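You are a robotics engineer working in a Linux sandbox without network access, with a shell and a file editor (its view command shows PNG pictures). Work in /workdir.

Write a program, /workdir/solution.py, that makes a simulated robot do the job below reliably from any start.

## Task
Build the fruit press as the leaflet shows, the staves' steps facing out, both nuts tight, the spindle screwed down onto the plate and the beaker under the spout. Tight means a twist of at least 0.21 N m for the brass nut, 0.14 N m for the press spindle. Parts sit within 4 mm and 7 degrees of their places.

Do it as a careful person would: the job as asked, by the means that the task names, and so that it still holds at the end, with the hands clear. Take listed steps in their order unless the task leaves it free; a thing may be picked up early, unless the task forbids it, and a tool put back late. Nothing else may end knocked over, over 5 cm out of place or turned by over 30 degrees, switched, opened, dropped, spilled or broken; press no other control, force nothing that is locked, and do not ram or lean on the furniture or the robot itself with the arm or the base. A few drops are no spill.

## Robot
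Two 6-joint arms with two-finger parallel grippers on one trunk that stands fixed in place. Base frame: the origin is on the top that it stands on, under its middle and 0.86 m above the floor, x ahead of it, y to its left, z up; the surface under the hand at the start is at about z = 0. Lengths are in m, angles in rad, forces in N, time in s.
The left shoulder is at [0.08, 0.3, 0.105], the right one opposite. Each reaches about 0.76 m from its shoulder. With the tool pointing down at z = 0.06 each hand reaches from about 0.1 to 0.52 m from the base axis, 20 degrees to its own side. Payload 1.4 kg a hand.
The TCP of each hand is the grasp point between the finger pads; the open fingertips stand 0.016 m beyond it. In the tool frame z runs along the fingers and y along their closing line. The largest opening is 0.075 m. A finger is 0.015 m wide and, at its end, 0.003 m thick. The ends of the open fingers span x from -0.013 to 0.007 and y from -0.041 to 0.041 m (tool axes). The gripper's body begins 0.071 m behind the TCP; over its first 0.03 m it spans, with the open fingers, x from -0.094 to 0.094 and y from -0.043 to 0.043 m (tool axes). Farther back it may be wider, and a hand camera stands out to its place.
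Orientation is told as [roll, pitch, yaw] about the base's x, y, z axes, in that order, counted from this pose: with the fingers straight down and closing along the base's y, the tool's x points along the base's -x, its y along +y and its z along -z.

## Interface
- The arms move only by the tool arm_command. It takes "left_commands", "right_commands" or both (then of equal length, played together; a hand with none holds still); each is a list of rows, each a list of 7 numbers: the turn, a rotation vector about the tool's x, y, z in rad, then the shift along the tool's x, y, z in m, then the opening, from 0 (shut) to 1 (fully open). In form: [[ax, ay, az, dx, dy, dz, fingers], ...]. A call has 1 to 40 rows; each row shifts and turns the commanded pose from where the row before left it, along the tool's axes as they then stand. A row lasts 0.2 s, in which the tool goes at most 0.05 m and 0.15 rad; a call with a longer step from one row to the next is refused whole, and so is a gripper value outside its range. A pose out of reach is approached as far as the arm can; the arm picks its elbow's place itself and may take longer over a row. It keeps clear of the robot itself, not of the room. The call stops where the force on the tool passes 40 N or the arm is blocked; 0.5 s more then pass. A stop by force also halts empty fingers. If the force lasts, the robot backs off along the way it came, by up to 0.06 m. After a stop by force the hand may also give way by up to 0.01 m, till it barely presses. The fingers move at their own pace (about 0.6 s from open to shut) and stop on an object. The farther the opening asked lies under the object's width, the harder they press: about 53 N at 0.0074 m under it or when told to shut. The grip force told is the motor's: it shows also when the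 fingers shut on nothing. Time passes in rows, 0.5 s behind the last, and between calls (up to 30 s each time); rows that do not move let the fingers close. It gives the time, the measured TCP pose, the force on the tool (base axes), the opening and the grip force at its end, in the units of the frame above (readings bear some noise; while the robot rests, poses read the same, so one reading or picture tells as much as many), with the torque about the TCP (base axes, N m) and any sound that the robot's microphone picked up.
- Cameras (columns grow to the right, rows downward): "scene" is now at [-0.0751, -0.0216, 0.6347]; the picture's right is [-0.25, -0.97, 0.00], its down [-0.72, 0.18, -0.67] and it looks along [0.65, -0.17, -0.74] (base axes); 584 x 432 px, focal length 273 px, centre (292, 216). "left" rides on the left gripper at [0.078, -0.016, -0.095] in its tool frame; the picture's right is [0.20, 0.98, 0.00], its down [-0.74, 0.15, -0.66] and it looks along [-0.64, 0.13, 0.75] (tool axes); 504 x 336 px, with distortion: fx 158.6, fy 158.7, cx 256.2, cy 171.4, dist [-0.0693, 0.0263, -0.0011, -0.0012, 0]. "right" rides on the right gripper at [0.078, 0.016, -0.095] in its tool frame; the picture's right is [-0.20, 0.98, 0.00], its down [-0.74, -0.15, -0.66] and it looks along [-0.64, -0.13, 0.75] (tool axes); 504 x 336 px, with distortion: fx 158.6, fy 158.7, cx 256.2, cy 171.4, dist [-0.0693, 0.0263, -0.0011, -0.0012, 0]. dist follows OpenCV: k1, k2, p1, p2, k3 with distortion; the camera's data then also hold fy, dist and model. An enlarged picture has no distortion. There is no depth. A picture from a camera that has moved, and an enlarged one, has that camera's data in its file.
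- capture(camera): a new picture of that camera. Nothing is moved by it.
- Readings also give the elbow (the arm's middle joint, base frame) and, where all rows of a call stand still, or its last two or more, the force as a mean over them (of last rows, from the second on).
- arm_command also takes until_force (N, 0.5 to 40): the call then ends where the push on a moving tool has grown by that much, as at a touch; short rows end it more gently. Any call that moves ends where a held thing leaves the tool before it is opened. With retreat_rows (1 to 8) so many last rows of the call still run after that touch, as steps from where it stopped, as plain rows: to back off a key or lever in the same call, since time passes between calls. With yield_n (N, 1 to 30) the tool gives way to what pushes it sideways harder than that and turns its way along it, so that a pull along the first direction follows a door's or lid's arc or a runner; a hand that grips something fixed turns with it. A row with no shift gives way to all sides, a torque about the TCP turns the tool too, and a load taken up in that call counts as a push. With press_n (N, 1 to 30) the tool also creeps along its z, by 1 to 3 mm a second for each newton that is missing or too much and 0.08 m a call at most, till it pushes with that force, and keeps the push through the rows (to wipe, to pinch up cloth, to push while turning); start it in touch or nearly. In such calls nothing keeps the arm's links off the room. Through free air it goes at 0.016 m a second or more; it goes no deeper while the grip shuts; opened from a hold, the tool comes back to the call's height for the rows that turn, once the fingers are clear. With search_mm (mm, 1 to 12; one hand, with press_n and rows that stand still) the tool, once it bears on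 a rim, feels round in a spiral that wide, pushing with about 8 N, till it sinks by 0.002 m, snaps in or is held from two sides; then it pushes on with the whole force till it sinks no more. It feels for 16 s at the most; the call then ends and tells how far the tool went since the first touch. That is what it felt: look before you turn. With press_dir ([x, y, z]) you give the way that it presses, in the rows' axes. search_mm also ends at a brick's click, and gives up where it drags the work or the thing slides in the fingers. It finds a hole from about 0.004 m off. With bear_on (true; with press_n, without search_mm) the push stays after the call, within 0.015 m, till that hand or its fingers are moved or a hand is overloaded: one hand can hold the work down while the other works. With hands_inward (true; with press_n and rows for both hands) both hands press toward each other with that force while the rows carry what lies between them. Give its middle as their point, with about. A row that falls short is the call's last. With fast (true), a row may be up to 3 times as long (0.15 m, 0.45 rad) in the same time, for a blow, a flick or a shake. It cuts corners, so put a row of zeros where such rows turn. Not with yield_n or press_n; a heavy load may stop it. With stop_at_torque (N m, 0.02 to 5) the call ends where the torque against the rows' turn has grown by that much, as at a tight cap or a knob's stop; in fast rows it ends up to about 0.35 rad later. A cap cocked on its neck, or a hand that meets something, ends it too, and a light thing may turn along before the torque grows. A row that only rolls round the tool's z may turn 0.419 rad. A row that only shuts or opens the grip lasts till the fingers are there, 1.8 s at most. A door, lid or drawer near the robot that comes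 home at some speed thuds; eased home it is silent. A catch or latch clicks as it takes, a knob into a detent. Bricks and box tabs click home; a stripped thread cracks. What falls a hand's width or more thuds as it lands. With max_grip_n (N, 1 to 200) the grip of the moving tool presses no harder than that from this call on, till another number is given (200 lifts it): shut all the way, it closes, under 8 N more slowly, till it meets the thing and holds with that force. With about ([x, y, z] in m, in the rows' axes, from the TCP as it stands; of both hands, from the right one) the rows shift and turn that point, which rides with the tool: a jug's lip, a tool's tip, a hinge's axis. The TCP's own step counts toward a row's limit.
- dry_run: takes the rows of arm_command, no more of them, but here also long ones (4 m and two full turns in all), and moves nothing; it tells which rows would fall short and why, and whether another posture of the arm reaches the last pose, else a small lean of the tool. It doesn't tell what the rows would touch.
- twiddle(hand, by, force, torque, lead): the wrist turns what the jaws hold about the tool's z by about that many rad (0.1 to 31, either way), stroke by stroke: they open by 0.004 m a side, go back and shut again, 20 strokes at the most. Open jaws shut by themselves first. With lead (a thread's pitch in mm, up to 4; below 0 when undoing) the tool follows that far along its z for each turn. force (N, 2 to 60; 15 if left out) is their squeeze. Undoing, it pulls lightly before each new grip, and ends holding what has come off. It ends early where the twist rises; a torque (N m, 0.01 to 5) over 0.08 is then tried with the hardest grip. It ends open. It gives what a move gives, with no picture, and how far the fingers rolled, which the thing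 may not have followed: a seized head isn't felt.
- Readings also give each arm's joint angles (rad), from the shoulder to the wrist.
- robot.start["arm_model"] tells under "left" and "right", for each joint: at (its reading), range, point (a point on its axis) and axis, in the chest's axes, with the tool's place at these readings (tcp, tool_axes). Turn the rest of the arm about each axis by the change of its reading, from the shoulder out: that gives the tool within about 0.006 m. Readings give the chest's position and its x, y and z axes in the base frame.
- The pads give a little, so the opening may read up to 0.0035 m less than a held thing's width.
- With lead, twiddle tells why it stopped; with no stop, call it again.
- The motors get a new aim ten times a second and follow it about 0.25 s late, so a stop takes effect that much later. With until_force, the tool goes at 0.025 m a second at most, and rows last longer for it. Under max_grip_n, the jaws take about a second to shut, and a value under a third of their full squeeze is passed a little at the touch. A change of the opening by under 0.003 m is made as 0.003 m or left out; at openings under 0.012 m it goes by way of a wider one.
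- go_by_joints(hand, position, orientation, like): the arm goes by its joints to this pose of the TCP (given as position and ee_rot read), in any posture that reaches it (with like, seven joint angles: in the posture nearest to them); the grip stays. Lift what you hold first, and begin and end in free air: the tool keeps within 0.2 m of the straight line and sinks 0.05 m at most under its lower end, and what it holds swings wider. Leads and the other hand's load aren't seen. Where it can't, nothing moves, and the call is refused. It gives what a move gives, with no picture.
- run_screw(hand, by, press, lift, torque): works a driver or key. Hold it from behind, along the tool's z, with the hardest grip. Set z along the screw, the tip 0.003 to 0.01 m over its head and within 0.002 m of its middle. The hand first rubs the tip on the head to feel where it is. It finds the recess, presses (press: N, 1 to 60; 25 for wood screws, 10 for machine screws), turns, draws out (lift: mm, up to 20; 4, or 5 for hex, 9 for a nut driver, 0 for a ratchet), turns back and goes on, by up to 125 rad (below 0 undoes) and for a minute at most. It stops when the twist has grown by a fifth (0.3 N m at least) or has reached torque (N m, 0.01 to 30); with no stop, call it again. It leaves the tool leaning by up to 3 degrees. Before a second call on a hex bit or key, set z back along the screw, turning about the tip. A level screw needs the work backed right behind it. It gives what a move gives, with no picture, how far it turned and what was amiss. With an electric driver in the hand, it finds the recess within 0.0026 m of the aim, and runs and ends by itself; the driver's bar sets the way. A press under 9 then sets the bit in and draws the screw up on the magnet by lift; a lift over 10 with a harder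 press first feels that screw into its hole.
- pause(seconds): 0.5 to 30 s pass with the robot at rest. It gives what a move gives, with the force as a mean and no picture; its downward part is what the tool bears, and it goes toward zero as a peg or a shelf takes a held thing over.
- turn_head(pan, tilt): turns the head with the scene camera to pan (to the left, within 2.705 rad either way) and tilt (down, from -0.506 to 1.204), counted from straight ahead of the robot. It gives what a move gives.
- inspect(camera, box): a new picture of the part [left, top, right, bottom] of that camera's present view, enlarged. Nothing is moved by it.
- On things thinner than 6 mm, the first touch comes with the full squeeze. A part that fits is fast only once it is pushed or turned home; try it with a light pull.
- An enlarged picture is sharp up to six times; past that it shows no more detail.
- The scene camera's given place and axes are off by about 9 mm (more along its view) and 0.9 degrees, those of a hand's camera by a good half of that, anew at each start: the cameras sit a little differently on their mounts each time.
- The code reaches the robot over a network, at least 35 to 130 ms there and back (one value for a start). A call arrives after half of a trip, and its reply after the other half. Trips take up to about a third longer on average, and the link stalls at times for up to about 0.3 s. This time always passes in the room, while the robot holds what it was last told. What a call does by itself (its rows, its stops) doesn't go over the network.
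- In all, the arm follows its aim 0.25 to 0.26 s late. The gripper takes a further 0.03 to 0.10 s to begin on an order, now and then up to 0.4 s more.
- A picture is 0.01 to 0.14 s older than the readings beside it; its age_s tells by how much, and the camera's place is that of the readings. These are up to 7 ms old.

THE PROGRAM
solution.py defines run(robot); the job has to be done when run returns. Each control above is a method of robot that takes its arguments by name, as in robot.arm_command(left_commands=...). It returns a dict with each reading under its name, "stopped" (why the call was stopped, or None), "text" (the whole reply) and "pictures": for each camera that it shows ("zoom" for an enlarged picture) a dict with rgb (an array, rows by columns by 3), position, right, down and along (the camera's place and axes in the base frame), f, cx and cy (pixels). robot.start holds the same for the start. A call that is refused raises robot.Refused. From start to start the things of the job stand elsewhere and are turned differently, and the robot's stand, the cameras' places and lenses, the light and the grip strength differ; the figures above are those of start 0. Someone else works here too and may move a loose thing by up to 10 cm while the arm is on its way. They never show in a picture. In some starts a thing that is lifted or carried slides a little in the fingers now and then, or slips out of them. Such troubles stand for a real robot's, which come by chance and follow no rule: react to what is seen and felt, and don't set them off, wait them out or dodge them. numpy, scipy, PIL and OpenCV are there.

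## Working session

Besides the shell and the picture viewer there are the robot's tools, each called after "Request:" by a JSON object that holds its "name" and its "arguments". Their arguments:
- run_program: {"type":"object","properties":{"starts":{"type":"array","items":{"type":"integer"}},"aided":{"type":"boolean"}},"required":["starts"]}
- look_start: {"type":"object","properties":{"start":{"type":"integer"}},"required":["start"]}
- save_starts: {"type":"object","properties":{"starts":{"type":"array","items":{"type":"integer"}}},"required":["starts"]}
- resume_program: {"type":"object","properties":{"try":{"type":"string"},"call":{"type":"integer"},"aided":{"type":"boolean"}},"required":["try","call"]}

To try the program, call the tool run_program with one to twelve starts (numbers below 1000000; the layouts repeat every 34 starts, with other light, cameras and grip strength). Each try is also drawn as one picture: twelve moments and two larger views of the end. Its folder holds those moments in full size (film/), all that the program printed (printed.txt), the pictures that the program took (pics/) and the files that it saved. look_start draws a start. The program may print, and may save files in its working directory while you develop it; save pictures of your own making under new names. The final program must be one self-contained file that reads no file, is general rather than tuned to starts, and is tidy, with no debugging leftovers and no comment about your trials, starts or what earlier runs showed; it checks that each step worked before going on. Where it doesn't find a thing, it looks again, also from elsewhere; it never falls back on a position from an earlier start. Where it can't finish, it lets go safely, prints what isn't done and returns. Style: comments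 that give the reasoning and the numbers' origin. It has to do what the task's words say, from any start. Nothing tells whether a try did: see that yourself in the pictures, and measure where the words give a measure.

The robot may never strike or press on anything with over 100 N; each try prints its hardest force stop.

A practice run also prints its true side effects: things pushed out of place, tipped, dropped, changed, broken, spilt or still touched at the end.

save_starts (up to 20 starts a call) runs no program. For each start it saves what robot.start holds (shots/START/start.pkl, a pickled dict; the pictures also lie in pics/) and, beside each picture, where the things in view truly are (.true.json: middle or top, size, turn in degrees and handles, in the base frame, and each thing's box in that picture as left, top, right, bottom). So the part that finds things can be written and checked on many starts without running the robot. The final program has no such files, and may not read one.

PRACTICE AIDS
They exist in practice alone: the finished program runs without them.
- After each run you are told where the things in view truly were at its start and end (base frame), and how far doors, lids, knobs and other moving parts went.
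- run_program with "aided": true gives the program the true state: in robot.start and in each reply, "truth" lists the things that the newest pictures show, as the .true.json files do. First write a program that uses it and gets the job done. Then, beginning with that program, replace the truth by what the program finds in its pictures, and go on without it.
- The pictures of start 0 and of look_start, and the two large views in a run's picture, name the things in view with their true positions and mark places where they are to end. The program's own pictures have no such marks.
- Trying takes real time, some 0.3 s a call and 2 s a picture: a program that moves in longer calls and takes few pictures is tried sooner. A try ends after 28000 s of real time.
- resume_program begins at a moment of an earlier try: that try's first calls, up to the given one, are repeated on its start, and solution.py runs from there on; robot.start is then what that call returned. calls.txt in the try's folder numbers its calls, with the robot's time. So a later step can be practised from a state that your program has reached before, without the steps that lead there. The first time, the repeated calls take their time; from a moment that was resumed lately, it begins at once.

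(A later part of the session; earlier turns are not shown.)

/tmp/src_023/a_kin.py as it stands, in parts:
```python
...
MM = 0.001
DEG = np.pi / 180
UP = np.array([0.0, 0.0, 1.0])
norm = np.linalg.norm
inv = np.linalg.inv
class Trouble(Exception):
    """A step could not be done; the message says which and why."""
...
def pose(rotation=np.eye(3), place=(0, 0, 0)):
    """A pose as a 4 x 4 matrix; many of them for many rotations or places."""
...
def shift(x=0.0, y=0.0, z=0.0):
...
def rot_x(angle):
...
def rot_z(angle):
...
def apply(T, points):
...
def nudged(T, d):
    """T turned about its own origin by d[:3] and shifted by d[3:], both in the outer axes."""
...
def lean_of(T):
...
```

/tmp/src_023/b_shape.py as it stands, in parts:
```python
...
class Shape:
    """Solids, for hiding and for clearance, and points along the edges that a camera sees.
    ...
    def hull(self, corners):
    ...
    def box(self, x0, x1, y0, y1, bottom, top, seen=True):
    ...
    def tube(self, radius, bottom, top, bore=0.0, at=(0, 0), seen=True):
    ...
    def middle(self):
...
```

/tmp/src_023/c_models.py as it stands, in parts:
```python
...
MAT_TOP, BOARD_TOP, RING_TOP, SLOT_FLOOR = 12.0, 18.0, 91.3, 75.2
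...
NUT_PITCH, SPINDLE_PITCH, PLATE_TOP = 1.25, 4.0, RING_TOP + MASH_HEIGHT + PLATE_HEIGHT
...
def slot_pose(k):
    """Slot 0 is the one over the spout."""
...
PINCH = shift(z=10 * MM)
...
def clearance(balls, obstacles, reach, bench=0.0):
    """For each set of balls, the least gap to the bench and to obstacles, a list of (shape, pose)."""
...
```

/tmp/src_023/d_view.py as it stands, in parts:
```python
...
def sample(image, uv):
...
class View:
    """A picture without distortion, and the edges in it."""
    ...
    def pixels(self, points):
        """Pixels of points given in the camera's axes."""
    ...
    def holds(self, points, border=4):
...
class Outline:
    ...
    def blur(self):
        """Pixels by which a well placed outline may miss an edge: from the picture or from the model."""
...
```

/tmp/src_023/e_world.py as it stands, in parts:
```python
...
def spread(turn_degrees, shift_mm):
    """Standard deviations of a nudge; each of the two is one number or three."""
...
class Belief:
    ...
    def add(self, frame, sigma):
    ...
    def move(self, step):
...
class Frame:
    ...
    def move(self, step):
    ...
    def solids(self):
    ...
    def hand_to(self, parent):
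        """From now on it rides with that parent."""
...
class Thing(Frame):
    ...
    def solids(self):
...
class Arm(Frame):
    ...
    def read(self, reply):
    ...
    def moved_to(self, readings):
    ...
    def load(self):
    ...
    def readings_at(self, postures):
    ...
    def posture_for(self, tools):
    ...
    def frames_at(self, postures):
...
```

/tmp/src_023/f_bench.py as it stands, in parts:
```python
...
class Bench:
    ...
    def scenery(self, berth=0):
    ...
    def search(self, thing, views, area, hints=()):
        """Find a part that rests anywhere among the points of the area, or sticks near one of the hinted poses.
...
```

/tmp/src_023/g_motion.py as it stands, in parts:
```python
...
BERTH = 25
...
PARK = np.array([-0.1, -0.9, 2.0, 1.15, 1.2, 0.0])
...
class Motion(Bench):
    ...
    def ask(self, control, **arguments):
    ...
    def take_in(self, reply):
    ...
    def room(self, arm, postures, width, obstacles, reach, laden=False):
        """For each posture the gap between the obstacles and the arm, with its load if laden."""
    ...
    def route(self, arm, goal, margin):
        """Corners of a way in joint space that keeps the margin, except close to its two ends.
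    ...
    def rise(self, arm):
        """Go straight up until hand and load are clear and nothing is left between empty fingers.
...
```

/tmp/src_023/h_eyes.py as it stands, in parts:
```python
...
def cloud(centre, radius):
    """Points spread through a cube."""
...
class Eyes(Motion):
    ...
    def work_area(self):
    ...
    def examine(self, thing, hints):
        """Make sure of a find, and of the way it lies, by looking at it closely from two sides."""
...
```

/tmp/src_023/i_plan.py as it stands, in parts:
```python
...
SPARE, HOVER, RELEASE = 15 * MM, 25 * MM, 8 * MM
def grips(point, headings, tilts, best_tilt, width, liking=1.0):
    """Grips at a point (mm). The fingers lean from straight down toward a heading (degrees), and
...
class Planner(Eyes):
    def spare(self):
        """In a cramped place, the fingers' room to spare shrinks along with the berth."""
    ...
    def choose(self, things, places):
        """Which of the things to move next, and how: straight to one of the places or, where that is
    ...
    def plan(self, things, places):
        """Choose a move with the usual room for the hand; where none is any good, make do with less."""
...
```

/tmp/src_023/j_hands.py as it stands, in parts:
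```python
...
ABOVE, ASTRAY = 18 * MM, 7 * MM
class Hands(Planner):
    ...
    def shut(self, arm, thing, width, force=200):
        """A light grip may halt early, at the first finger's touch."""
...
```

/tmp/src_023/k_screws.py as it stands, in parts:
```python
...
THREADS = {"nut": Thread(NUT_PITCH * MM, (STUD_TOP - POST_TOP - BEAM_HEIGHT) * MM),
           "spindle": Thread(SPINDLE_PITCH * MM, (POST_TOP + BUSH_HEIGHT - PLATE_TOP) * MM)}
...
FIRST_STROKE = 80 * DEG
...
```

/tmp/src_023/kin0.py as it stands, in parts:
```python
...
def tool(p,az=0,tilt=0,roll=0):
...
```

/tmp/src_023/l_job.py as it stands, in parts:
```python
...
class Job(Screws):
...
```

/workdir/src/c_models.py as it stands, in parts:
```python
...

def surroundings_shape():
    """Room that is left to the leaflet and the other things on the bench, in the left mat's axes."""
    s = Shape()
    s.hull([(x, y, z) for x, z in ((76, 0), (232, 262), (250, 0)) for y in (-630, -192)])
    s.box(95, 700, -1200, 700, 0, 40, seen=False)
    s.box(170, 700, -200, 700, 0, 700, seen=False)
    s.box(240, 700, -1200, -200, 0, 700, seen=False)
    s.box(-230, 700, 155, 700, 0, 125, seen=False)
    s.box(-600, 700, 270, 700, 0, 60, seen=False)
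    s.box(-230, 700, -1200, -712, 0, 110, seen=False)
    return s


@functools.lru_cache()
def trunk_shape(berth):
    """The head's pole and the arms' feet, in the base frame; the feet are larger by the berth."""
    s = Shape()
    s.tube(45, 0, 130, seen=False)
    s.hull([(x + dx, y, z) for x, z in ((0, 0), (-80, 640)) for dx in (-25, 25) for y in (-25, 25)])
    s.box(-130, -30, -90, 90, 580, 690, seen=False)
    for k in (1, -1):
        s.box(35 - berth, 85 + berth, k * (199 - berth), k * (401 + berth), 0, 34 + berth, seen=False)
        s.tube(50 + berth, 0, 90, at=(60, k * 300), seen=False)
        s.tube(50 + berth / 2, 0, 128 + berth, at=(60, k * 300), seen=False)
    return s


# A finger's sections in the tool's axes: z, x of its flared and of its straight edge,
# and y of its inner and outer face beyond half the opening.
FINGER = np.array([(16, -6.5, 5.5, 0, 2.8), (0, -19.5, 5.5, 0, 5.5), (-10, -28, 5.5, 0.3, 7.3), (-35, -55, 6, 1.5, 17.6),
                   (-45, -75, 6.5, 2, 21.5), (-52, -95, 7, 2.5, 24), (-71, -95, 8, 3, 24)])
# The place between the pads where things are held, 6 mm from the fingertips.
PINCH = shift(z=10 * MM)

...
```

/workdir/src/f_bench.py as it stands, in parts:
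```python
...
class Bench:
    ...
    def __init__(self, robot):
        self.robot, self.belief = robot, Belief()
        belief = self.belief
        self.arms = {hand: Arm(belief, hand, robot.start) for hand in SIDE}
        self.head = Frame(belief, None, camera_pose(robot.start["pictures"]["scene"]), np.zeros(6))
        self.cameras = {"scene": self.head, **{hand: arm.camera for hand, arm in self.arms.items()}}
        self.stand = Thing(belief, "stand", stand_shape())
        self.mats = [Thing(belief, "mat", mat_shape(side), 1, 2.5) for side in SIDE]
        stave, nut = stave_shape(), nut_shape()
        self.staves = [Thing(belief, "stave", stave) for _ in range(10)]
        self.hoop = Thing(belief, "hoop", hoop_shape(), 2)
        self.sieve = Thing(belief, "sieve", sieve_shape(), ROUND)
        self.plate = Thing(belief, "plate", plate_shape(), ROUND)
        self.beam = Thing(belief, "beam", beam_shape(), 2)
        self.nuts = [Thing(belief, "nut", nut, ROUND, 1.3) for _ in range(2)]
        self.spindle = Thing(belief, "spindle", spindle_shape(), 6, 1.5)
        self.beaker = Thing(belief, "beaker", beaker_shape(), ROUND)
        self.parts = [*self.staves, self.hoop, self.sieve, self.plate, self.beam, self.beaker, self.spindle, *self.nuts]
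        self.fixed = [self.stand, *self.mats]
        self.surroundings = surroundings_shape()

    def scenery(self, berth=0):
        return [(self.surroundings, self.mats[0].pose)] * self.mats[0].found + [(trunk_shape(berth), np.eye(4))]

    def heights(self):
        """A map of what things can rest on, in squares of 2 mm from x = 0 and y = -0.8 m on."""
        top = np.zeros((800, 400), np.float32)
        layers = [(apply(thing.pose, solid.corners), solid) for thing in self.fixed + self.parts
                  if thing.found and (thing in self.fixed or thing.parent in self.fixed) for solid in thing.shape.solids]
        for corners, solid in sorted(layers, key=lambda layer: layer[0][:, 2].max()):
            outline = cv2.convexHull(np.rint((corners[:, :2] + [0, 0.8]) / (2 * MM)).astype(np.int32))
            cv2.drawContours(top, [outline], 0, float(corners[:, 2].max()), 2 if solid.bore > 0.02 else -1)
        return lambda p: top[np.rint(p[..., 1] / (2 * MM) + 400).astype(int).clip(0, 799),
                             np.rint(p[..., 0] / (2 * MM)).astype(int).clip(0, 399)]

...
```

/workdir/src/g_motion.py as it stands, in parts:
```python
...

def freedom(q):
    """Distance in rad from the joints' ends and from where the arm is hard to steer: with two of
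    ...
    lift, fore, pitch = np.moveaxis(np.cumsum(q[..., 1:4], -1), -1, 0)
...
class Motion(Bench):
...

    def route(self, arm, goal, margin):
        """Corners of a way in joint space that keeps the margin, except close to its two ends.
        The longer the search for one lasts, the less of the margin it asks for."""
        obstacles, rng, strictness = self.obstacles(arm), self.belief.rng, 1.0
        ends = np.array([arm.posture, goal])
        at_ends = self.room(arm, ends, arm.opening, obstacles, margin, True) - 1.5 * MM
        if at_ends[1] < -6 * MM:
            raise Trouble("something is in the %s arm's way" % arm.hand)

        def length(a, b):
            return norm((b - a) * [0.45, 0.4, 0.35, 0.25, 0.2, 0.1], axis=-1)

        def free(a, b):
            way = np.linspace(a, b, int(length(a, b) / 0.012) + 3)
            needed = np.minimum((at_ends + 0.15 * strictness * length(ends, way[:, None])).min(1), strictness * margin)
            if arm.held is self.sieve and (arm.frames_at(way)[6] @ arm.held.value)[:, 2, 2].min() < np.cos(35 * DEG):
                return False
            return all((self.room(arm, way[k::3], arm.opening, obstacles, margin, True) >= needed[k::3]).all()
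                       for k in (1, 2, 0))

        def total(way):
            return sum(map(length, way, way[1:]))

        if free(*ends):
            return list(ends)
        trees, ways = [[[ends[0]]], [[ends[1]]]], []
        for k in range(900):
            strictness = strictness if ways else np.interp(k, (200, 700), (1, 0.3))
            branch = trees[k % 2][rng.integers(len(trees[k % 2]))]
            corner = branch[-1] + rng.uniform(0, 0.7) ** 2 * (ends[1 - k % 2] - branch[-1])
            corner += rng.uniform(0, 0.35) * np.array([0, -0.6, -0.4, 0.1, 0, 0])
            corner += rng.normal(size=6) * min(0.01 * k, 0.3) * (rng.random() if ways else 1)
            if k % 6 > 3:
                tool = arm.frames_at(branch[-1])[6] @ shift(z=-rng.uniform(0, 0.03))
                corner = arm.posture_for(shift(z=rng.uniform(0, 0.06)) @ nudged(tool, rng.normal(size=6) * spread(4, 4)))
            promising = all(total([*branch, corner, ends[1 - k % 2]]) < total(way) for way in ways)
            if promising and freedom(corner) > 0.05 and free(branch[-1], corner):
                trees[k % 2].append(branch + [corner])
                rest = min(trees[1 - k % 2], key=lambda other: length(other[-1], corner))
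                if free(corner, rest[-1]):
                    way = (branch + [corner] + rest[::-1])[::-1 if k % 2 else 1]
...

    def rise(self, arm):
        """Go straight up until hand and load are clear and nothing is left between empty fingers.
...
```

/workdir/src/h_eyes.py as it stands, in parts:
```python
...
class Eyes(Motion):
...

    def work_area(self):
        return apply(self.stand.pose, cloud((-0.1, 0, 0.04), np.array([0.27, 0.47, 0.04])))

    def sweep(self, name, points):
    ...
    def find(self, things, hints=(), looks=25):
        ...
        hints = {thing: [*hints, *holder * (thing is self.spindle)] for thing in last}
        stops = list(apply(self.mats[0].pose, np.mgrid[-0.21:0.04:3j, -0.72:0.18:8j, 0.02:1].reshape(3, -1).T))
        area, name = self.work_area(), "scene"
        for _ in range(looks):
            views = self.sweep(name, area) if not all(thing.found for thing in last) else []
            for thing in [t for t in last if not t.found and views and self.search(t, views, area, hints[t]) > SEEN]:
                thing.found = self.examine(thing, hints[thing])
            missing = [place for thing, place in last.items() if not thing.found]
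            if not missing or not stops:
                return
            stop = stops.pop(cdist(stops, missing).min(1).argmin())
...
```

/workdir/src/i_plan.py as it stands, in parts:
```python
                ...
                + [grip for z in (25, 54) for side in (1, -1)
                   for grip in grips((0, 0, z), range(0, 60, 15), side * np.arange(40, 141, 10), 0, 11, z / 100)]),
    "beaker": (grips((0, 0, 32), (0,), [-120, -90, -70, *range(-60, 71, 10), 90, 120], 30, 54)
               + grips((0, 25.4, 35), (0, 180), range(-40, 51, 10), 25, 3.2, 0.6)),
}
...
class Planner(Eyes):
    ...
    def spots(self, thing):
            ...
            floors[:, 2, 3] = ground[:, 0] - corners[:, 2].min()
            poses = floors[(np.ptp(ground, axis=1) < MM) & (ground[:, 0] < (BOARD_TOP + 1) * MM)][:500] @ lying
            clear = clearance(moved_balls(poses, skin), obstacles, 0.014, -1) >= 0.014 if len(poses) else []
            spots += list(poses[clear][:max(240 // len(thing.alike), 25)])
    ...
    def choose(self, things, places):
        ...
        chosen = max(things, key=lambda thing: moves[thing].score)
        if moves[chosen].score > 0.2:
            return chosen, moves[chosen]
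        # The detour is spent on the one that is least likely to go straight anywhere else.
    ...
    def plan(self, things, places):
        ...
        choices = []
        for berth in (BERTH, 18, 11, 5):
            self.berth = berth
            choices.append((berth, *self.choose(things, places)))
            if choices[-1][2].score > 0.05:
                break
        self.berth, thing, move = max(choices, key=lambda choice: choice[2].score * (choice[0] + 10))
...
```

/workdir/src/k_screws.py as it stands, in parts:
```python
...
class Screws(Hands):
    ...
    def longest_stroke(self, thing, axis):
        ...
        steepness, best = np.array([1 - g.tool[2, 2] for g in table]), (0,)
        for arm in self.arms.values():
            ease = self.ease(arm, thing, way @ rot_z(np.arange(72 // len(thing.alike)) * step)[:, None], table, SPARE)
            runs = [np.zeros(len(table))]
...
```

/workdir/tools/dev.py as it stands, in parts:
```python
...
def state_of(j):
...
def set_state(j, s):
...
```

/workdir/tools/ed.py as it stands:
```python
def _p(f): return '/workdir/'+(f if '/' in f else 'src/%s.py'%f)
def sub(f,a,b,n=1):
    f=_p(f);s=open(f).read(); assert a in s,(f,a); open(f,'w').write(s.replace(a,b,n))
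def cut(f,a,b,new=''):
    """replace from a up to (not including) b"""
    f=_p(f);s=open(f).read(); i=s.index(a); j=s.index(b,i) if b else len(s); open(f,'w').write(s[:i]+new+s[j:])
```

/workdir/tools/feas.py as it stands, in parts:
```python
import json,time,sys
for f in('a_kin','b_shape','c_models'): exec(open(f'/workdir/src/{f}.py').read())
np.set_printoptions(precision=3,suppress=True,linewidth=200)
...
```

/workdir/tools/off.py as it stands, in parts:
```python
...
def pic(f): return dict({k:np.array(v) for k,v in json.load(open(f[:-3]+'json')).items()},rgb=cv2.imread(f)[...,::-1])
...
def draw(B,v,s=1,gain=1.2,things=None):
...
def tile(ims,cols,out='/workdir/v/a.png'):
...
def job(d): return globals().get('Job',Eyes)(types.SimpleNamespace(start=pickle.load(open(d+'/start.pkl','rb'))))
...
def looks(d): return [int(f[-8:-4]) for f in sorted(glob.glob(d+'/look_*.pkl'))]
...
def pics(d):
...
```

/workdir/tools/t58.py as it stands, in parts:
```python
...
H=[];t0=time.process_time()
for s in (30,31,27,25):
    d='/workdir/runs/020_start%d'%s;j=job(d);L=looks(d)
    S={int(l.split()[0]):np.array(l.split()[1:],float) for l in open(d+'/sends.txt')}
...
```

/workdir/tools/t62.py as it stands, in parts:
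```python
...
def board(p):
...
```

```bash
cd /workdir && cat > /tmp/e.py <<'EOF'
exec(open('tools/ed.py').read())
cut('c_models','def surroundings_shape','@functools.lru_cache()\ndef trunk_shape','''@functools.lru_cache()
def surroundings_shape(berth):
    """What else stands round the work, in the left mat's axes, and the larger the wider the berth:
    two flat boards, a glass, a mug with its handle, the leaflet, and bounds for all that is farther off."""
    s, more = Shape(), berth / 2
    for y0, y1, top in ((54, 207, 14), (-182, -60, 20)):
        s.box(95, 400, y0 - more, y1 + more, 0, top + more, seen=False)
    for x, y, radius, top in ((-135, 197, 34, 80), (-115, -741, 35, 72), (-138, -788, 20, 68)):
        s.tube(radius + more / 2, 0, top + 3 * more, at=(x, y), seen=False)
    s.hull([(x - more, y, z) for x, z in ((88, 0), (244, 262), (262, 0)) for y in (-670, -188)])
    s.box(250, 700, -1200, 700, 0, 700, seen=False)
    s.box(195, 700, -200, 700, 220, 700, seen=False)
    s.box(135, 700, 245, 700, 0, 700, seen=False)
    s.box(-230, 700, 270, 700, 0, 125, seen=False)
    s.box(-600, 700, 270, 700, 0, 60, seen=False)
    s.box(-230, 700, -1200, -820, 0, 110, seen=False)
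    return s


''')
sub('f_bench','''        self.surroundings = surroundings_shape()
''','')
sub('f_bench','[(self.surroundings, self.mats[0].pose)]','[(surroundings_shape(berth), self.mats[0].pose)]')
sub('f_bench','''        for corners, solid in sorted(layers''','''        layers += [(apply(self.mats[0].pose, board.corners), board) for board in surroundings_shape(0).solids[:2]]
        for corners, solid in sorted(layers''')
sub('h_eyes','''    def work_area(self):
        return apply(self.stand.pose, cloud((-0.1, 0, 0.04), np.array([0.27, 0.47, 0.04])))
''','''    def work_area(self, after_fall=False):
        """The mats and some room round them; what falls may bounce or roll 10 cm farther."""
        return apply(self.stand.pose, cloud((-0.1, 0, 0.04), np.r_[np.add((0.27, 0.47), 0.1 * after_fall), 0.04]))
''')
sub('h_eyes','''        stops = list(apply(self.mats[0].pose, np.mgrid[-0.21:0.04:3j, -0.72:0.18:8j, 0.02:1].reshape(3, -1).T))
        area, name = self.work_area(), "scene"
''','''        stops = apply(self.mats[0].pose, np.mgrid[-0.335:0.165:5j, -0.72:0.18:8j, 0.02:1].reshape(3, -1).T)
        stops = list(stops[clearance(np.pad(stops, ((0, 0), (0, 1)))[:, None], self.scenery(), MM) > -0.015])
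        area, name = self.work_area(any(thing.fell for thing in last)), "scene"
''')
sub('h_eyes','''                thing.found = self.examine(thing, hints[thing])
''','''                thing.found = self.examine(thing, hints[thing])
                if not thing.found:
                    thing.value = shift(*last[thing] - thing.shape.middle())
''')
sub('i_plan','''            poses = floors[(np.ptp(ground, axis=1) < MM) & (ground[:, 0] < (BOARD_TOP + 1) * MM)][:500] @ lying
''','''            flat = (np.ptp(ground, axis=1) < MM) & (ground[:, 0] < (BOARD_TOP + 1) * MM)
            behind_mats = (inv(self.mats[0].pose) @ floors)[:, 0, 3] > 0.07
            poses = floors[flat & ~behind_mats][:500] @ lying
''')
sub('l_job','''        for arm in self.arms.values():
            if arm.held and arm.width < 0.8 * MM:''','''        # Fingers that have just lost their load need a moment to shut.
        self.take_in(self.ask("pause", seconds=0.7))
        for arm in self.arms.values():
            if arm.held and arm.width < 0.8 * MM:''')
EOF
python /tmp/e.py; grep -n "surroundings" src/*.py tools/dev.py | grep -v "^src/kin0"; cat > tools/t64.py <<'EOF'
exec(open('/workdir/tools/off.py').read())
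ims=[]
for k,tr,calls,name in ((43,1063,range(1064,1076),'stave'),(43,1256,range(1257,1270),'stave'),(125,None,range(1454,1469),'spindle')):
    d='runs/023_start%d'%k;j=job(d)
    tr=tr or min(n for n in (int(f.split('_')[-1][:-4]) for f in glob.glob(d+'/trouble_*')) if n>1470)
    set_state(j,pickle.load(open(d+'/trouble_%d.pkl'%tr,'rb')))
    for a in j.arms.values(): a.moved_to(a.readings_at(PARK))
    t=[p for p in j.parts if p.name==name and not p.found][0];t.fell=True
    P=[pic(pics(d)[c]) for c in calls if c in pics(d)];V=[View(p,j.head) for p in P if p['rgb'].shape[1]==584 and p['f']>1000]
    t0=time.process_time();s=j.search(t,V,j.work_area(True))
    print(k,len(V),round(s,2),t.corners().mean(0)*1e3,round(lean_of(t.pose)/DEG),'mat',apply(inv(j.mats[0].pose),t.corners().mean(0))*1e3,'cpu',round(time.process_time()-t0))
    c=t.corners().mean(0);v=min(V,key=lambda v:norm(v.pixels(apply(inv(j.head.pose),c))-v.size/2));ims.append(cv2.resize(draw(j,v,1,1,[t]),None,fx=.7,fy=.7))
    pickle.dump(state_of(j),open('/tmp/found_%d.pkl'%k,'wb'))
tile(ims,3)
EOF
rm -f v/a.png; OMP_NUM_THREADS=1 timeout 400 python tools/t64.py
```

```text
src/c_models.py:171:def surroundings_shape(berth):
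src/f_bench.py:67:        return [(surroundings_shape(berth), self.mats[0].pose)] * self.mats[0].found + [(trunk_shape(berth), np.eye(4))]
src/f_bench.py:74:        layers += [(apply(self.mats[0].pose, board.corners), board) for board in surroundings_shape(0).solids[:2]]
43 1 0.29 [ 235.5 -240.6   26.2] 91 mat [-176.  -377.6   26.2] cpu 2Traceback (most recent call last):
  File "/workdir/tools/t64.py", line 13, in <module>
    pickle.dump(state_of(j),open('/tmp/found_%d.pkl'%k,'wb'))
                ~~~~~~~~^^^
  File "<string>", line 9, in state_of
AttributeError: 'types.SimpleNamespace' object has no attribute 'calls'
```

```bash
cd /workdir && sed -i "s/ and p\['f'\]>1000//; s/;j=job(d)$/;j=job(d);j.robot.calls=0/" tools/t64.py; sed -n '1063,1078p' runs/023_start43/calls.txt | tr '\n' ';'; python - <<'EOF'
exec(open('/workdir/tools/off.py').read())
d='runs/023_start43'
print(len([l for l in open(d+'/calls.txt') if 'inspect' in l or 'capture' in l]),len(glob.glob(d+'/pics/*.png')))
for c in range(1060,1080):
    if c in pics(d): p=pic(pics(d)[c]);print(c,pics(d)[c][-14:],p['rgb'].shape[1],int(p['f']),end='; ')
EOF
sed -n '/def state_of/,/def mark/p' tools/dev.py
```

```text
1063 1233.5 s inspect;1064 1236.9 s inspect;1065 1237.0 s inspect;1066 1237.9 s go_by_joints;1067 1241.1 s arm_command;1068 1241.2 s inspect;1069 1241.2 s inspect;1070 1241.3 s inspect;1071 1241.4 s inspect;1072 1241.5 s inspect;1073 1241.5 s inspect;1074 1241.6 s inspect;1075 1241.7 s inspect;1076 1253.6 s go_by_joints;1077 1259.8 s arm_command;1078 1259.9 s inspect;1215 1218
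1060 /1116_zoom.png 504 442; 1061 /1117_zoom.png 504 451; 1062 /1118_zoom.png 504 442; 1063 /1119_zoom.png 504 451; 1064 /1120_zoom.png 584 466; 1065 /1121_zoom.png 584 1314; 1068 /1124_zoom.png 584 876; 1069 /1125_zoom.png 584 876; 1070 /1126_zoom.png 584 876; 1071 /1127_zoom.png 584 876; 1072 /1128_zoom.png 584 876; 1073 /1129_zoom.png 584 876; 1074 /1130_zoom.png 584 876; 1075 /1131_zoom.png 584 876; 1078 /1135_zoom.png 584 1314; 1079 /1136_zoom.png 504 441; def state_of(j):
    F = j.belief.frames
    def enc(v):
        if isinstance(v, Frame): return ('F', F.index(v))
        if isinstance(v, list): return ('L', [enc(x) for x in v])
        if isinstance(v, dict): return ('D', [(enc(k), enc(x)) for k, x in v.items()])
        return ('V', v)
    keep = 'down barred slack value parent found fell readings torques width aim opening held seat'.split()
    return dict(P=j.belief.P.copy(), calls=j.robot.calls, frames=[{k: enc(getattr(f, k)) for k in keep if hasattr(f, k)} for f in F],
                job={k: enc(getattr(j, k)) for k in ('lost', 'seats', 'tight') if hasattr(j, k)})
def set_state(j, s):
    F = j.belief.frames
    def dec(v): return F[v[1]] if v[0] == 'F' else [dec(x) for x in v[1]] if v[0] == 'L' else {dec(k): dec(x) for k, x in v[1]} if v[0] == 'D' else v[1]
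    j.belief.P = s['P'].copy()
    for f, d in zip(F, s['frames']):
        for k, v in d.items(): setattr(f, k, dec(v))
    for k, v in s['job'].items(): setattr(j, k, dec(v))
def mark(name):
```

```bash
cd /workdir && sed -i "s/range(1064,1076)/range(1068,1076)/; s/(43,1256,range(1257,1270),'stave'),//" tools/t64.py; OMP_NUM_THREADS=1 timeout 400 python tools/t64.py; ls v/a.png
```

```text
43 8 0.71 [558.  235.3  21.9] 90 mat [116.7 117.1  21.9] cpu 12
125 15 0.6 [ 254.2 -284.4   12. ] 74 mat [-141.  -707.5   12. ] cpu 21
v/a.png
```

View /workdir/v/a.png

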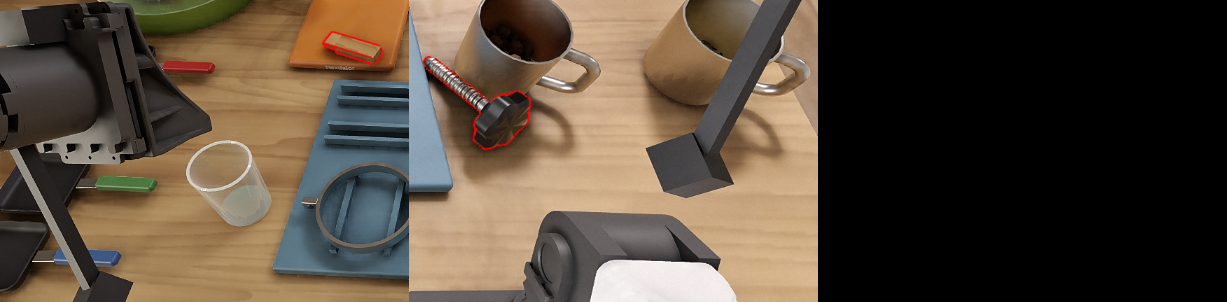

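```bash
cd /workdir && sed -i 's/(54, 207, 14)/(54, 207, 16)/' src/c_models.py; cat > tools/t65.py <<'EOF'
exec(open('/workdir/tools/off.py').read())
Job.allows=lambda *a:True
for k,name in ((43,'stave'),(125,'spindle')):
    d='runs/023_start%d'%k;j=job(d);set_state(j,pickle.load(open('/tmp/found_%d.pkl'%k,'rb')))
    t=[p for p in j.parts if p.name==name and p not in j.seats][0]
    if name=='stave': t.value=shift(z=.002)@t.value;seat=slot_pose(0);way=[shift(z=.034),np.eye(4)]
    else:
        seat=shift(z=PLATE_TOP*MM);mouth=shift(z=THREADS[name].length);way=[shift(z=ABOVE)@mouth,*(mouth@rot_z(np.linspace(0,-FIRST_STROKE,5))),mouth]
    t0=time.process_time()
    try:
        _,m=j.plan([t],j.stand.pose@seat@np.array(way)[None]);T=t.pose@m.grip.tool
        print(k,j.berth,round(m.score,2),m.arm.hand,m.home,'w',m.grip.width,(m.grip.tool@PINCH)[:3,3]*1e3,'tool z',T[:3,2]*10,'cpu',round(time.process_time()-t0))
        m.arm.opening=m.grip.width+j.spare();print(len(j.route(m.arm,m.arm.posture_for(shift(z=HOVER)@T),.018)))
    except Trouble as e: print(k,e)
EOF
OMP_NUM_THREADS=1 timeout 400 python tools/t65.py; tools/lg 023 124 1100 1900 150 "TROUBLE|PLAN|SEARCH nut" | grep -v "torque grew"; tools/lg 023 124 1100 1900 150 "DRY" | awk '{c[$3" "$4]++} END{for(k in c)print k,c[k]}'
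```

```text
43 5 0.01 left False w 0.0238 [ 5.5  0.  53.3] tool z [ 2.   3.3 -9.2] cpu 21
2
125 no grip takes the spindle to its place
1218 TROUBLE no grip takes the nut to its place
1225 SEARCH nut 2 0.55 [ 136.3 -316.4 0.1] lean 1
1247 PLAN 5 nut 16 right score 0.08 spot [ 307.1 -235.8 15.4] w 28 tilt 29 [-3.6 1.7 15.1]
1263 TROUBLE the fingers missed the nut
1272 SEARCH nut 2 0.51 [ 136.3 -316.6 -0. ] lean 1
1295 TROUBLE no grip takes the nut to its place
1302 SEARCH nut 2 0.61 [ 135.9 -316.3 0.3] lean 3
1320 TROUBLE no grip takes the nut to its place
1327 SEARCH nut 2 0.52 [ 136.3 -316.7 -0.3] lean 2
1344 TROUBLE no grip takes the nut to its place
1351 SEARCH nut 2 0.58 [ 136.6 -315.9 0.2] lean 4
1378 TROUBLE no grip takes the nut to its place
1385 SEARCH nut 2 0.51 [ 136.7 -316. -0.7] lean 5
1404 TROUBLE no grip takes the nut to its place
1411 SEARCH nut 2 0.56 [ 136.3 -315.8 -0. ] lean 5
1431 PLAN 5 nut 16 right score 0.01 spot [ 293.4 -264.4 15.4] w 28 tilt 24 [-4.3 2.1 15.3]
1450 PLAN 25 nut 16 right score 0.81 spot [ 387.7 -279.6 12. ] w 28 tilt 23 [-5.3 2.8 16. ]
1464 PLAN 25 nut 16 right score 0.79 home w 28 tilt 45 [ 0. 0. 12.]
1476 PLAN 25 nut 16 right score 0.85 home w 29 tilt 44 [-0.6 -0. 11.1]
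1832 PLAN 18 spindle 15 right score 0.03 spot [ 262.9 -267.9 17.9] w 11 tilt 93 [-1.1 0. 25.7]
1842 PLAN 25 spindle 15 right score 0.68 spot [ 230.9 -315.7 17.9] w 11 tilt 94 [ 1.7 0.2 25.9]
1859 PLAN 25 spindle 15 right score 0.38 home w 50 tilt 80 [ 0. 0. 83.]
1871 PLAN 25 spindle 15 right score 0.55 home w 46 tilt 79 [ 1.5 0.6 82.6]
18 1 50
11 1 50
5 0 139
5 1 52
```

```bash
cd /workdir && cat > /tmp/e.py <<'EOF'
exec(open('tools/ed.py').read())
sub('c_models','''    for y0, y1, top in ((54, 207, 16), (-182, -60, 20)):
        s.box(95, 400, y0 - more, y1 + more, 0, top + more, seen=False)
''','''    s.box(98, 400, 54, 207, 0, 16, seen=False)
    s.box(93, 400, -182, -60, 0, 20, seen=False)
''')
sub('i_plan','''side * np.arange(40, 141, 10), 0, 11, z / 100)]),''','''side * np.arange(40, 141, 10), 0, 11, z / 100)]
                + [grip._replace(tool=rot_z(spin * DEG) @ rot_x(np.pi / 2) @ grip.tool) for spin in (15, 30, 45)
                   for grip in grips((0, 82, 19), (0, 180), (0,), 0, 15, 0.25)]),''')
EOF
python /tmp/e.py; OMP_NUM_THREADS=1 timeout 400 python tools/t65.py; tools/lg 023 124 1100 1432 150 "DRY|TROUBLE no" | awk '/TROUBLE/{print ""} /DRY/{printf "%s(%s,%s) ",$4?"Y":"n",$5,$6}'; echo; tools/lg 023 124 1249 1257 190; cat tools/t59.py
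```

```text
43 18 0.01 left False w 0.0238 [ 5.6  0.  54.1] tool z [ 2.4  4.5 -8.6] cpu 27
2
125 25 0.11 right False w 0.015 [-18.4  -4.9  82. ] tool z [-0.4 -4.6 -8.9] cpu 1
3
n(17,7) n(18,7) n(16,9) n(18,7) n(18,7) n(17,7) n(11,8) n(18,6) n(13,6) n(15,6) n(18,6) n(12,7) n(17,6) n(17,9) n(18,5) n(14,7) 
n(17,7) n(17,6) n(18,8) n(18,8) n(17,6) n(17,7) n(17,7) Y(14,8) n(18,7) n(12,8) n(16,9) n(15,7) n(11,9) n(19,6) n(19,6) n(18,7) n(14,5) n(15,7) n(9,10) n(14,7) n(14,7) n(18,8) n(13,10) n(15,8) n(14,8) n(18,6) n(17,7) n(16,8) n(16,7) n(11,7) n(17,8) n(13,9) n(18,9) n(16,10) n(10,9) n(16,6) n(9,8) n(17,6) n(15,6) 
n(16,7) n(15,7) n(16,9) n(15,7) n(15,9) n(14,5) n(13,5) n(13,9) n(14,7) n(15,5) n(16,5) n(20,6) n(18,6) n(17,5) n(19,6) 
n(17,6) n(14,8) n(15,8) n(14,6) n(18,8) n(19,8) n(14,6) n(15,9) n(8,9) n(16,7) n(15,8) n(17,5) n(12,9) n(15,7) 
n(16,7) n(18,7) n(18,9) n(16,8) n(15,6) n(13,7) n(13,6) n(12,7) n(16,8) n(14,8) n(12,7) n(18,7) n(15,6) n(16,6) n(15,6) n(15,6) n(11,8) n(15,5) n(15,9) n(16,5) n(15,9) n(13,6) n(17,6) n(14,6) 
n(12,9) n(18,8) n(16,6) n(15,6) n(13,5) n(11,8) n(21,7) n(16,7) n(13,5) n(16,6) n(19,6) n(21,7) n(17,5) n(20,7) n(19,5) n(16,6) 
n(16,7) n(17,7) n(16,6) n(15,8) n(16,6) n(18,9) n(14,6) n(17,6) n(15,8) n(19,6) n(14,8) n(19,8) n(14,6) n(19,5) Y(11,6) n(19,5) n(16,5) 
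1249 r travel<grasp 8 at [-184.2 -284.5 41.6] F [0.5 -0.2 1.0] w 33.8 0.0 
1251 look sr nut 0.55/159 | 0.66 0.90 [ 1.3 0. -0.1 0.2 0.4 0.1]
1252 r slide 1 at [-184.2 -285.1 32.9] F [0.5 0.6 0.7] w 33.8 0.0 
1253 r slide 1 at [-185.1 -282. 27.8] F [4.0 2.1 3.4] w 33.8 0.1 
1254 look r nut 0.60/103 | 0.65 0.82 [ 0.3 -0.3 0.1 -0.3 -0.8 -0.9]
1255 r slide 1 at [-185.2 -281. 27.3] F [3.4 0.0 3.7] w 33.8 0.1 right hand out of reach approached as far as the arm can: row 1 (row 1: the arm would meet the robot's body; short by 0.014 m
1256 r slide 1 at [-185.2 -281. 27.3] F [3.6 -0.2 3.8] w 33.8 0.1 right hand out of reach approached as far as the arm can: row 1 (row 1: the arm would meet the robot's body; short by 0.009 
1257 r slide 1 at [-185.2 -281. 27.3] F [4.6 -0.1 3.3] w 33.8 0.1 right hand out of reach approached as far as the arm can: row 1 (row 1: the arm would meet the robot's body; short by 0.01 m
exec(open('/workdir/tools/off.py').read())
def allows(self,arm,tools,width):
    self.n_dry+=1
    hb=moved_balls(tools,hand_balls(arm.hand,width+.01)).swapaxes(0,1);nf=2*len(FINGER_BALLS)
    g=[clearance(b.reshape(-1,4)+[0,0,1,0],[(trunk_shape(0),shift(z=1))],.1)*1e3 for b in (hb[:nf],hb[nf:])]
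    self.g=g
    return g[0]>17 and g[1]>10
Job.allows=allows
def chain(j,t,say=True):
    seat=shift(0,POST_Y*MM,(POST_TOP+BEAM_HEIGHT)*MM);mouth=shift(z=THREADS['nut'].length)
    way=[shift(z=ABOVE)@mouth,*(mouth@rot_z(np.linspace(0,-FIRST_STROKE,5))),mouth];places=j.stand.pose@seat@np.array(way)[None];o=[]
    for step in range(5):
        try:
            j.n_dry=0;t0=time.process_time();_,m=j.plan([t],places);b=j.berth;allows(j,m.arm,from_above(t.pose@m.grip.tool),.028)
            if say: print('  ',m.arm.hand,'b',b,'%.2f'%m.score,'lik %.2f'%m.grip.liking,'dry',j.n_dry,'gaps',np.round(j.g),'dir',(t.pose@m.grip.tool)[:3,2]*100,(m.grip.tool@PINCH)[:3,3]*1e3,end=' ')
            t.down=-t.pose[2,:3];t.put(m.arm,inv(m.grip.tool),spread(0,0));m.arm.held=t;m.arm.width=.028
            try: _,m2=j.plan([t],places)
            finally: m.arm.held=None
        except Trouble as e: o.append('X');break
        if say: print('->',j.berth,'%.2f'%m2.score,m2.home,'lean %.0f'%(lean_of(m2.place[-1])/DEG),'cpu %.0f'%(time.process_time()-t0))
        o.append(b)
        if m2.home: break
        P=m2.place[-1]
        if 5*DEG<lean_of(P)<30*DEG: P=shift(P[0,3],P[1,3],P[2,3]-.0035)
        t.put(None,P,spread(0,0))
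    return o
if __name__=='__main__':
  for r,s,k in [(20,22,1122),(20,27,1341),(20,23,1067),(20,23,1075)][int(sys.argv[1])::2]:
    d='/workdir/runs/0%d_start%d'%(r,s);j=job(d)
    for flat in (0,1):
        set_state(j,pickle.load(open(d+'/trouble_%d.pkl'%k,'rb')))
        t=[n for n in j.nuts if n not in j.seats][0]
        if flat and s!=23: t.put(None,shift(*t.pose[:2,3]),spread(0,0))
        print(s,flat);print(chain(j,t))
```

```bash
cd /workdir && cp -r src /tmp/src_a && cat > /tmp/e.py <<'EOF'
exec(open('tools/ed.py').read())
sub('i_plan','''        if moves[chosen].score > 0.2:
''','''        if moves[chosen].score > 0.2 or not any(table for thing in things for table in holds[thing].values()):
''')
sub('i_plan','''        for berth in (BERTH, 18, 11, 5):
            self.berth = berth
            choices.append((berth, *self.choose(things, places)))
            if choices[-1][2].score > 0.05:
''','''        for berth in (BERTH, 18, 11, 5, 4, 3):
            self.berth = berth
            choices.append((berth, *self.choose(things, places)))
            if max(move.score for _, _, move in choices) > 0.05 * (berth > 5):
''')
cut('g_motion','    def route(self','    def rise(self','''    def route(self, arm, goal, margin):
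        """Corners of a way in joint space that keeps the margin, except close to its two ends.
        The longer the search for one lasts, the less of the margin it asks for."""
        obstacles, rng = self.obstacles(arm), self.belief.rng
        ends = np.array([arm.posture, goal])
        at_ends = self.room(arm, ends, arm.opening, obstacles, margin, True) - 1.5 * MM
        if at_ends[1] < -6 * MM:
            raise Trouble("something is in the %s arm's way" % arm.hand)

        def free(a, b, strictness=1.0):
            way = np.linspace(a, b, int(travelled(a, b) / 0.012) + 3)
            needed = np.minimum((at_ends + 0.15 * strictness * travelled(ends, way[:, None])).min(1), strictness * margin)
            if arm.held is self.sieve and (arm.frames_at(way)[6] @ arm.held.value)[:, 2, 2].min() < np.cos(35 * DEG):
                return False
            return all((self.room(arm, way[k::3], arm.opening, obstacles, needed.max(), True) >= needed[k::3]).all()
                       for k in (1, 2, 0))

        way, trees = list(ends) * free(*ends), [[[ends[0]]], [[ends[1]]]]
        for k in range(900):
            if way:
                return self.lowered(arm, way, free) if arm.held else way
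            strictness, branch = np.interp(k, (200, 700), (1, 0.3)), trees[k % 2][rng.integers(len(trees[k % 2]))]
            corner = branch[-1] + rng.uniform(0, 0.7) ** 2 * (ends[1 - k % 2] - branch[-1])
            corner += rng.uniform(0, 0.35) * np.array([0, -0.6, -0.4, 0.1, 0, 0]) + rng.normal(size=6) * min(0.01 * k, 0.3)
            if k % 6 > 3:
                tool = arm.frames_at(branch[-1])[6] @ shift(z=-rng.uniform(0, 0.03))
                corner = arm.posture_for(shift(z=rng.uniform(0, 0.06)) @ nudged(tool, rng.normal(size=6) * spread(4, 4)))
            if freedom(corner) > 0.05 and free(branch[-1], corner, strictness):
                trees[k % 2].append(branch + [corner])
                rest = min(trees[1 - k % 2], key=lambda other: travelled(other[-1], corner))
                if free(corner, rest[-1], strictness):
                    way = (branch + [corner] + rest[::-1])[::-1 if k % 2 else 1]
                    for i in range(len(way) - 2, 0, -1):
                        if free(way[i - 1], way[i + 1], strictness):
                            del way[i]
        raise Trouble("the %s arm finds no clear way" % arm.hand)

    def lowered(self, arm, way, free):
        """Bend a way so that the load rides low and is not swung about: what falls from high up bounces far."""
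        def toil(corners):
            postures = np.concatenate([np.linspace(a, b, 7) for a, b in zip(corners, corners[1:])])
            track = arm.frames_at(postures)[6][:, :3, 3]
            return (norm(np.diff(track, axis=0), axis=1) @ (1 + (track[1:, 2] / 0.2) ** 2)
                    + travelled(postures[1:], postures[:-1]).sum() + 0.04 * len(corners))

        rng, least = self.belief.rng, toil(way)
        for _ in range(250):
            first = rng.integers(len(way) - 1)
            last = min(first + rng.integers(1, 4), len(way) - 1)
            corner = rng.dirichlet([0.5] + [3] * (last - first - 1) + [0.5]) @ way[first:last + 1]
            corner += rng.normal(size=6) * 0.3 * rng.random() ** 2
            other = [*way[:first + 1], corner, *way[last:]]
            if (toil(other) < least - 0.01 and freedom(corner) > 0.05
                    and free(way[first], corner, 1.2) and free(corner, way[last], 1.2)):
                way, least = other, toil(other)
        return way

''')
sub('g_motion','''def freedom(q):''','''def travelled(a, b):
    """Roughly how far, in m, the links move between two postures: each joint counts by its usual lever."""
    return norm((b - a) * [0.45, 0.4, 0.35, 0.25, 0.2, 0.1], axis=-1)


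def freedom(q):''')
EOF
python /tmp/e.py; sed -i "s/for s in (30,31,27,25)/for s in (43,125,68)/; s/020_start/023_start/" tools/t58.py; sed -i "s/H.append((T\[:,2,3\].max()\*1e3,\(.*\),len(w)))/ds=norm(np.diff(T[:,:3,3],axis=0),axis=1);H.append((T[:,2,3].max()*1e3,\1,len(w),ds@(T[1:,2,3]>.2),ds@(T[1:,2,3]>.28),len(j.paced(arm,w))))/; s/'cpu %.0f'/H[:,3:].sum(0),'cpu %.0f'/" tools/t58.py; (OMP_NUM_THREADS=1 timeout 500 python tools/t58.py /tmp/src_023 & OMP_NUM_THREADS=1 timeout 500 python tools/t58.py /workdir/src; wait)
```

```text
/tmp/src_023 73 z [216.4 264.3 318.5 342.1 443.3] len [291.7 414.9 486.4 602.8 855.1] [ 0  0  1 21 39  9  3] [  17.3    5.4 1699. ] cpu 33
/workdir/src 73 z [195.  232.8 280.  329.7 450.3] len [274.8 361.2 456.5 575.3 810.4] [ 0  0  2 25 39  5  2] [  13.7    3.1 1587. ] cpu 42
```

```bash
cd /workdir && rm -rf /tmp/src_b; cp -r src /tmp/src_b; sed -i 's/for _ in range(250):/for _ in range(900):/' /tmp/src_b/g_motion.py; cat > /tmp/e.py <<'EOF'
exec(open('tools/ed.py').read())
sub('g_motion','''        for _ in range(250):''','''        for k in range(900):''')
sub('g_motion','''            corner += rng.normal(size=6) * 0.3 * rng.random() ** 2
            other = [*way[:first + 1], corner, *way[last:]]
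            if (toil(other) < least - 0.01 and freedom(corner) > 0.05
''','''            jolt = rng.normal(size=6) * rng.random()
            if k % 2:
                corner += 0.2 * jolt
            else:
                corner = arm.posture_for(nudged(arm.frames_at(corner)[6], jolt * spread(12, 40)))
            other = [*way[:first + 1], corner, *way[last:]]
            if (freedom(corner) > 0.05 and toil(other) < least - 0.01
''')
EOF
python /tmp/e.py; (OMP_NUM_THREADS=1 timeout 500 python tools/t58.py /tmp/src_b & OMP_NUM_THREADS=1 timeout 500 python tools/t58.py /workdir/src; wait)
```

```text
/tmp/src_b 73 z [196.  221.5 267.8 299.6 336.2] len [ 250.2  340.5  406.5  504.1 1118.4] [ 0  0  2 23 39  8  1] [  11.1    1.5 1568. ] cpu 115
/workdir/src 73 z [195.3 224.8 274.5 301.4 334.6] len [253.  327.5 420.  502.5 722.6] [ 0  0  2 18 46  5  2] [  10.7    1.4 1585. ] cpu 120
```

```bash
cd /workdir && grep -c capture runs/0{18,19,20,23}_*/calls.txt | grep -v ":1$"; rm -f v/a.png; cat > tools/t66.py <<'EOF'
exec(open('/workdir/tools/off.py').read())
def mosaic(j,d,calls):
    w=View(pic(pics(d)[4]),j.head);V=[View(p,j.head) for p in (pic(pics(d)[c]) for c in calls if c in pics(d)) if p['rgb'].shape[1]==584]
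    u,v=np.meshgrid(np.arange(584),np.arange(432));X=np.stack([(u-w.centre[0])/w.f,(v-w.centre[1])/w.f,0*u+1],-1);im=np.float32(w.rgb)
    for x in V: im=np.where(x.holds(X,1)[...,None],sample(cv2.GaussianBlur(np.float32(x.rgb),(0,0),1.6),x.pixels(X)),im)
    return (im+np.random.normal(size=im.shape)*3).clip(0,255),V
if __name__=='__main__':
    d='runs/023_start43';j=job(d)
    a,_=mosaic(j,d,range(5,13));b,_=mosaic(j,d,range(630,638))
    r=cv2.GaussianBlur(np.log(b+20)-np.log(a+20),(0,0),1);r=abs(r-np.median(r,(0,1))).max(2)
    c=np.dstack([r>.04,r>.06,r>.1])*255
    tile([cv2.resize(np.uint8(x[150:330,170:450,::-1]),None,fx=2.2,fy=2.2) for x in (b,c)],2)
EOF
python tools/t66.py; ls v/a.png
```

```text
v/a.png
```

View /workdir/v/a.png

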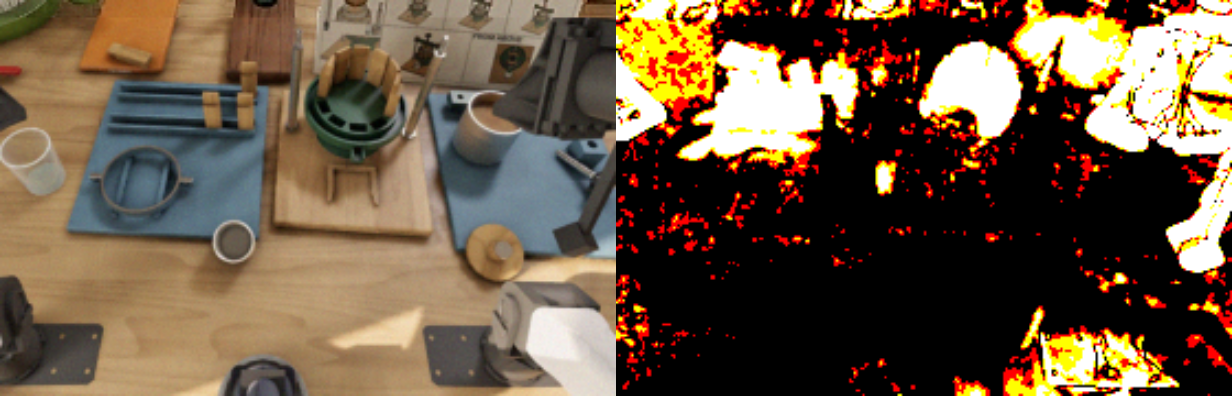

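```bash
cd /workdir && cat > tools/t67.py <<'EOF'
__name__='x'
exec(open('/workdir/tools/t66.py').read())
import re
for d in sorted(glob.glob('runs/019_*'))+['runs/018_start37','runs/020_start30','runs/023_start43']:
    L=[l for l in open(d+'/log.txt') if 'SEARCH stave' in l]
    if not L: continue
    j=job(d);j.robot.calls=0;first=None;n=0
    for l,nx in zip(L,L[1:]+['x x SEARCH stave 0 0']):
        c=int(l.split()[0]);nv=int(l.split('stave')[1].split()[0])
        if nv<8 or n>1: continue
        n+=1
        ks=[x for x in looks(d) if x<c];set_state(j,pickle.load(open(d+'/look_%04d.pkl'%ks[-1],'rb')))
        ts=[int(f.split('_')[-1][:-4]) for f in glob.glob(d+'/trouble_*')];ts=[t for t in ts if t<c]
        if ts and max(ts)>ks[-1]: set_state(j,pickle.load(open(d+'/trouble_%d.pkl'%max(ts),'rb')))
        t=[p for p in j.staves if not p.found or isinstance(p.parent,Arm) or p in j.lost]
        if not t: continue
        t=t[0];t.hand_to(None);t.found=False;t.fell=True
        for a in j.arms.values(): a.held=None;a.moved_to(a.readings_at(PARK))
        if first is None: first,_=mosaic(j,d,range(5,20))
        b,V=mosaic(j,d,range(c-nv+1,c+1))
        if len(V)<6: continue
        r=cv2.GaussianBlur(np.log(b+20)-np.log(first+20),(0,0),1);m=cv2.blur(np.float32(abs(r-np.median(r,(0,1))).max(2)>.08),(7,7))
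        s=j.search(t,V,j.work_area(True));w=View(pic(pics(d)[4]),j.head)
        P=apply(t.pose,np.outer([10,25,40,55,70],UP)*MM)
        print(d[5:],c,'old',l.split('stave')[1].split()[1],nx.split('stave')[1].split()[1],'new %.2f'%s,P[2]*1e3,round(lean_of(t.pose)/DEG),sample(m,w.pixels(apply(inv(j.head.pose),P))[None])[0],flush=True)
EOF
OMP_NUM_THREADS=1 timeout 300 python tools/t67.py
```

```text
019_start34 342 old 0.73 0.25 new 0.75 [261.8  74.   20. ] 90 [1. 1. 1. 1. 1.]
019_start34 747 old 0.61 0.52 new 0.53 [ 421.  -108.9  130.4] 2 [1. 1. 1. 1. 1.]
019_start35 356 old 0.50 0.47 new 0.44 [360.6   1.8  57.4] 7 [0. 0. 0. 0. 0.]
019_start35 356 old 0.47 0.51 new 0.41 [457.3  42.3  40.1] 0 [0. 0. 0. 0. 0.]
019_start38 276 old 0.41 0.13 new 0.45 [425.7 134.3  56.9] 2 [0.3 0.1 0.1 0.3 0.2]
019_start38 608 old 0.30 0.43 new 0.42 [462.9 189.7  13.2] 95 [1.  1.  0.9 0.9 0.9]
019_start39 422 old 0.44 0.16 new 0.55 [545.1  17.2  27.4] 90 [0. 0. 0. 0. 0.]
019_start39 921 old 0.79 0.71 new 0.83 [ 403.1 -120.7  103.7] 90 [1. 1. 1. 1. 1.]
019_start40 472 old 0.52 0.37 new 0.48 [ 14.2 504.1  39.8] 1 [0.  0.  0.  0.  0.1]
019_start40 820 old 0.48 0.54 new 0.62 [428.9 122.3 131.1] 2 [1. 1. 1. 1. 1.]
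019_start44 306 old 0.49 0.29 new 0.51 [363.4 116.   58. ] 0 [0.  0.  0.  0.1 0.1]
019_start44 876 old 0.52 0.33 new 0.67 [325.8  -8.6  99.5] 95 [1. 1. 1. 1. 1.]
019_start45 354 old 0.50 0.14 new 0.44 [229.9  80.2  25.3] 90 [0. 0. 0. 0. 0.]
019_start45 671 old 0.53 0.40 new 0.45 [230.2  80.3  25.4] 90 [0. 0. 0. 0. 0.]
019_start47 284 old 0.47 0.26 new 0.53 [282.3  67.1  12.1] 91 [1. 1. 1. 1. 1.]
019_start48 303 old 0.69 0.17 new 0.79 [198.2 -40.1  12.4] 90 [1.  0.9 0.8 0.7 1. ]
```

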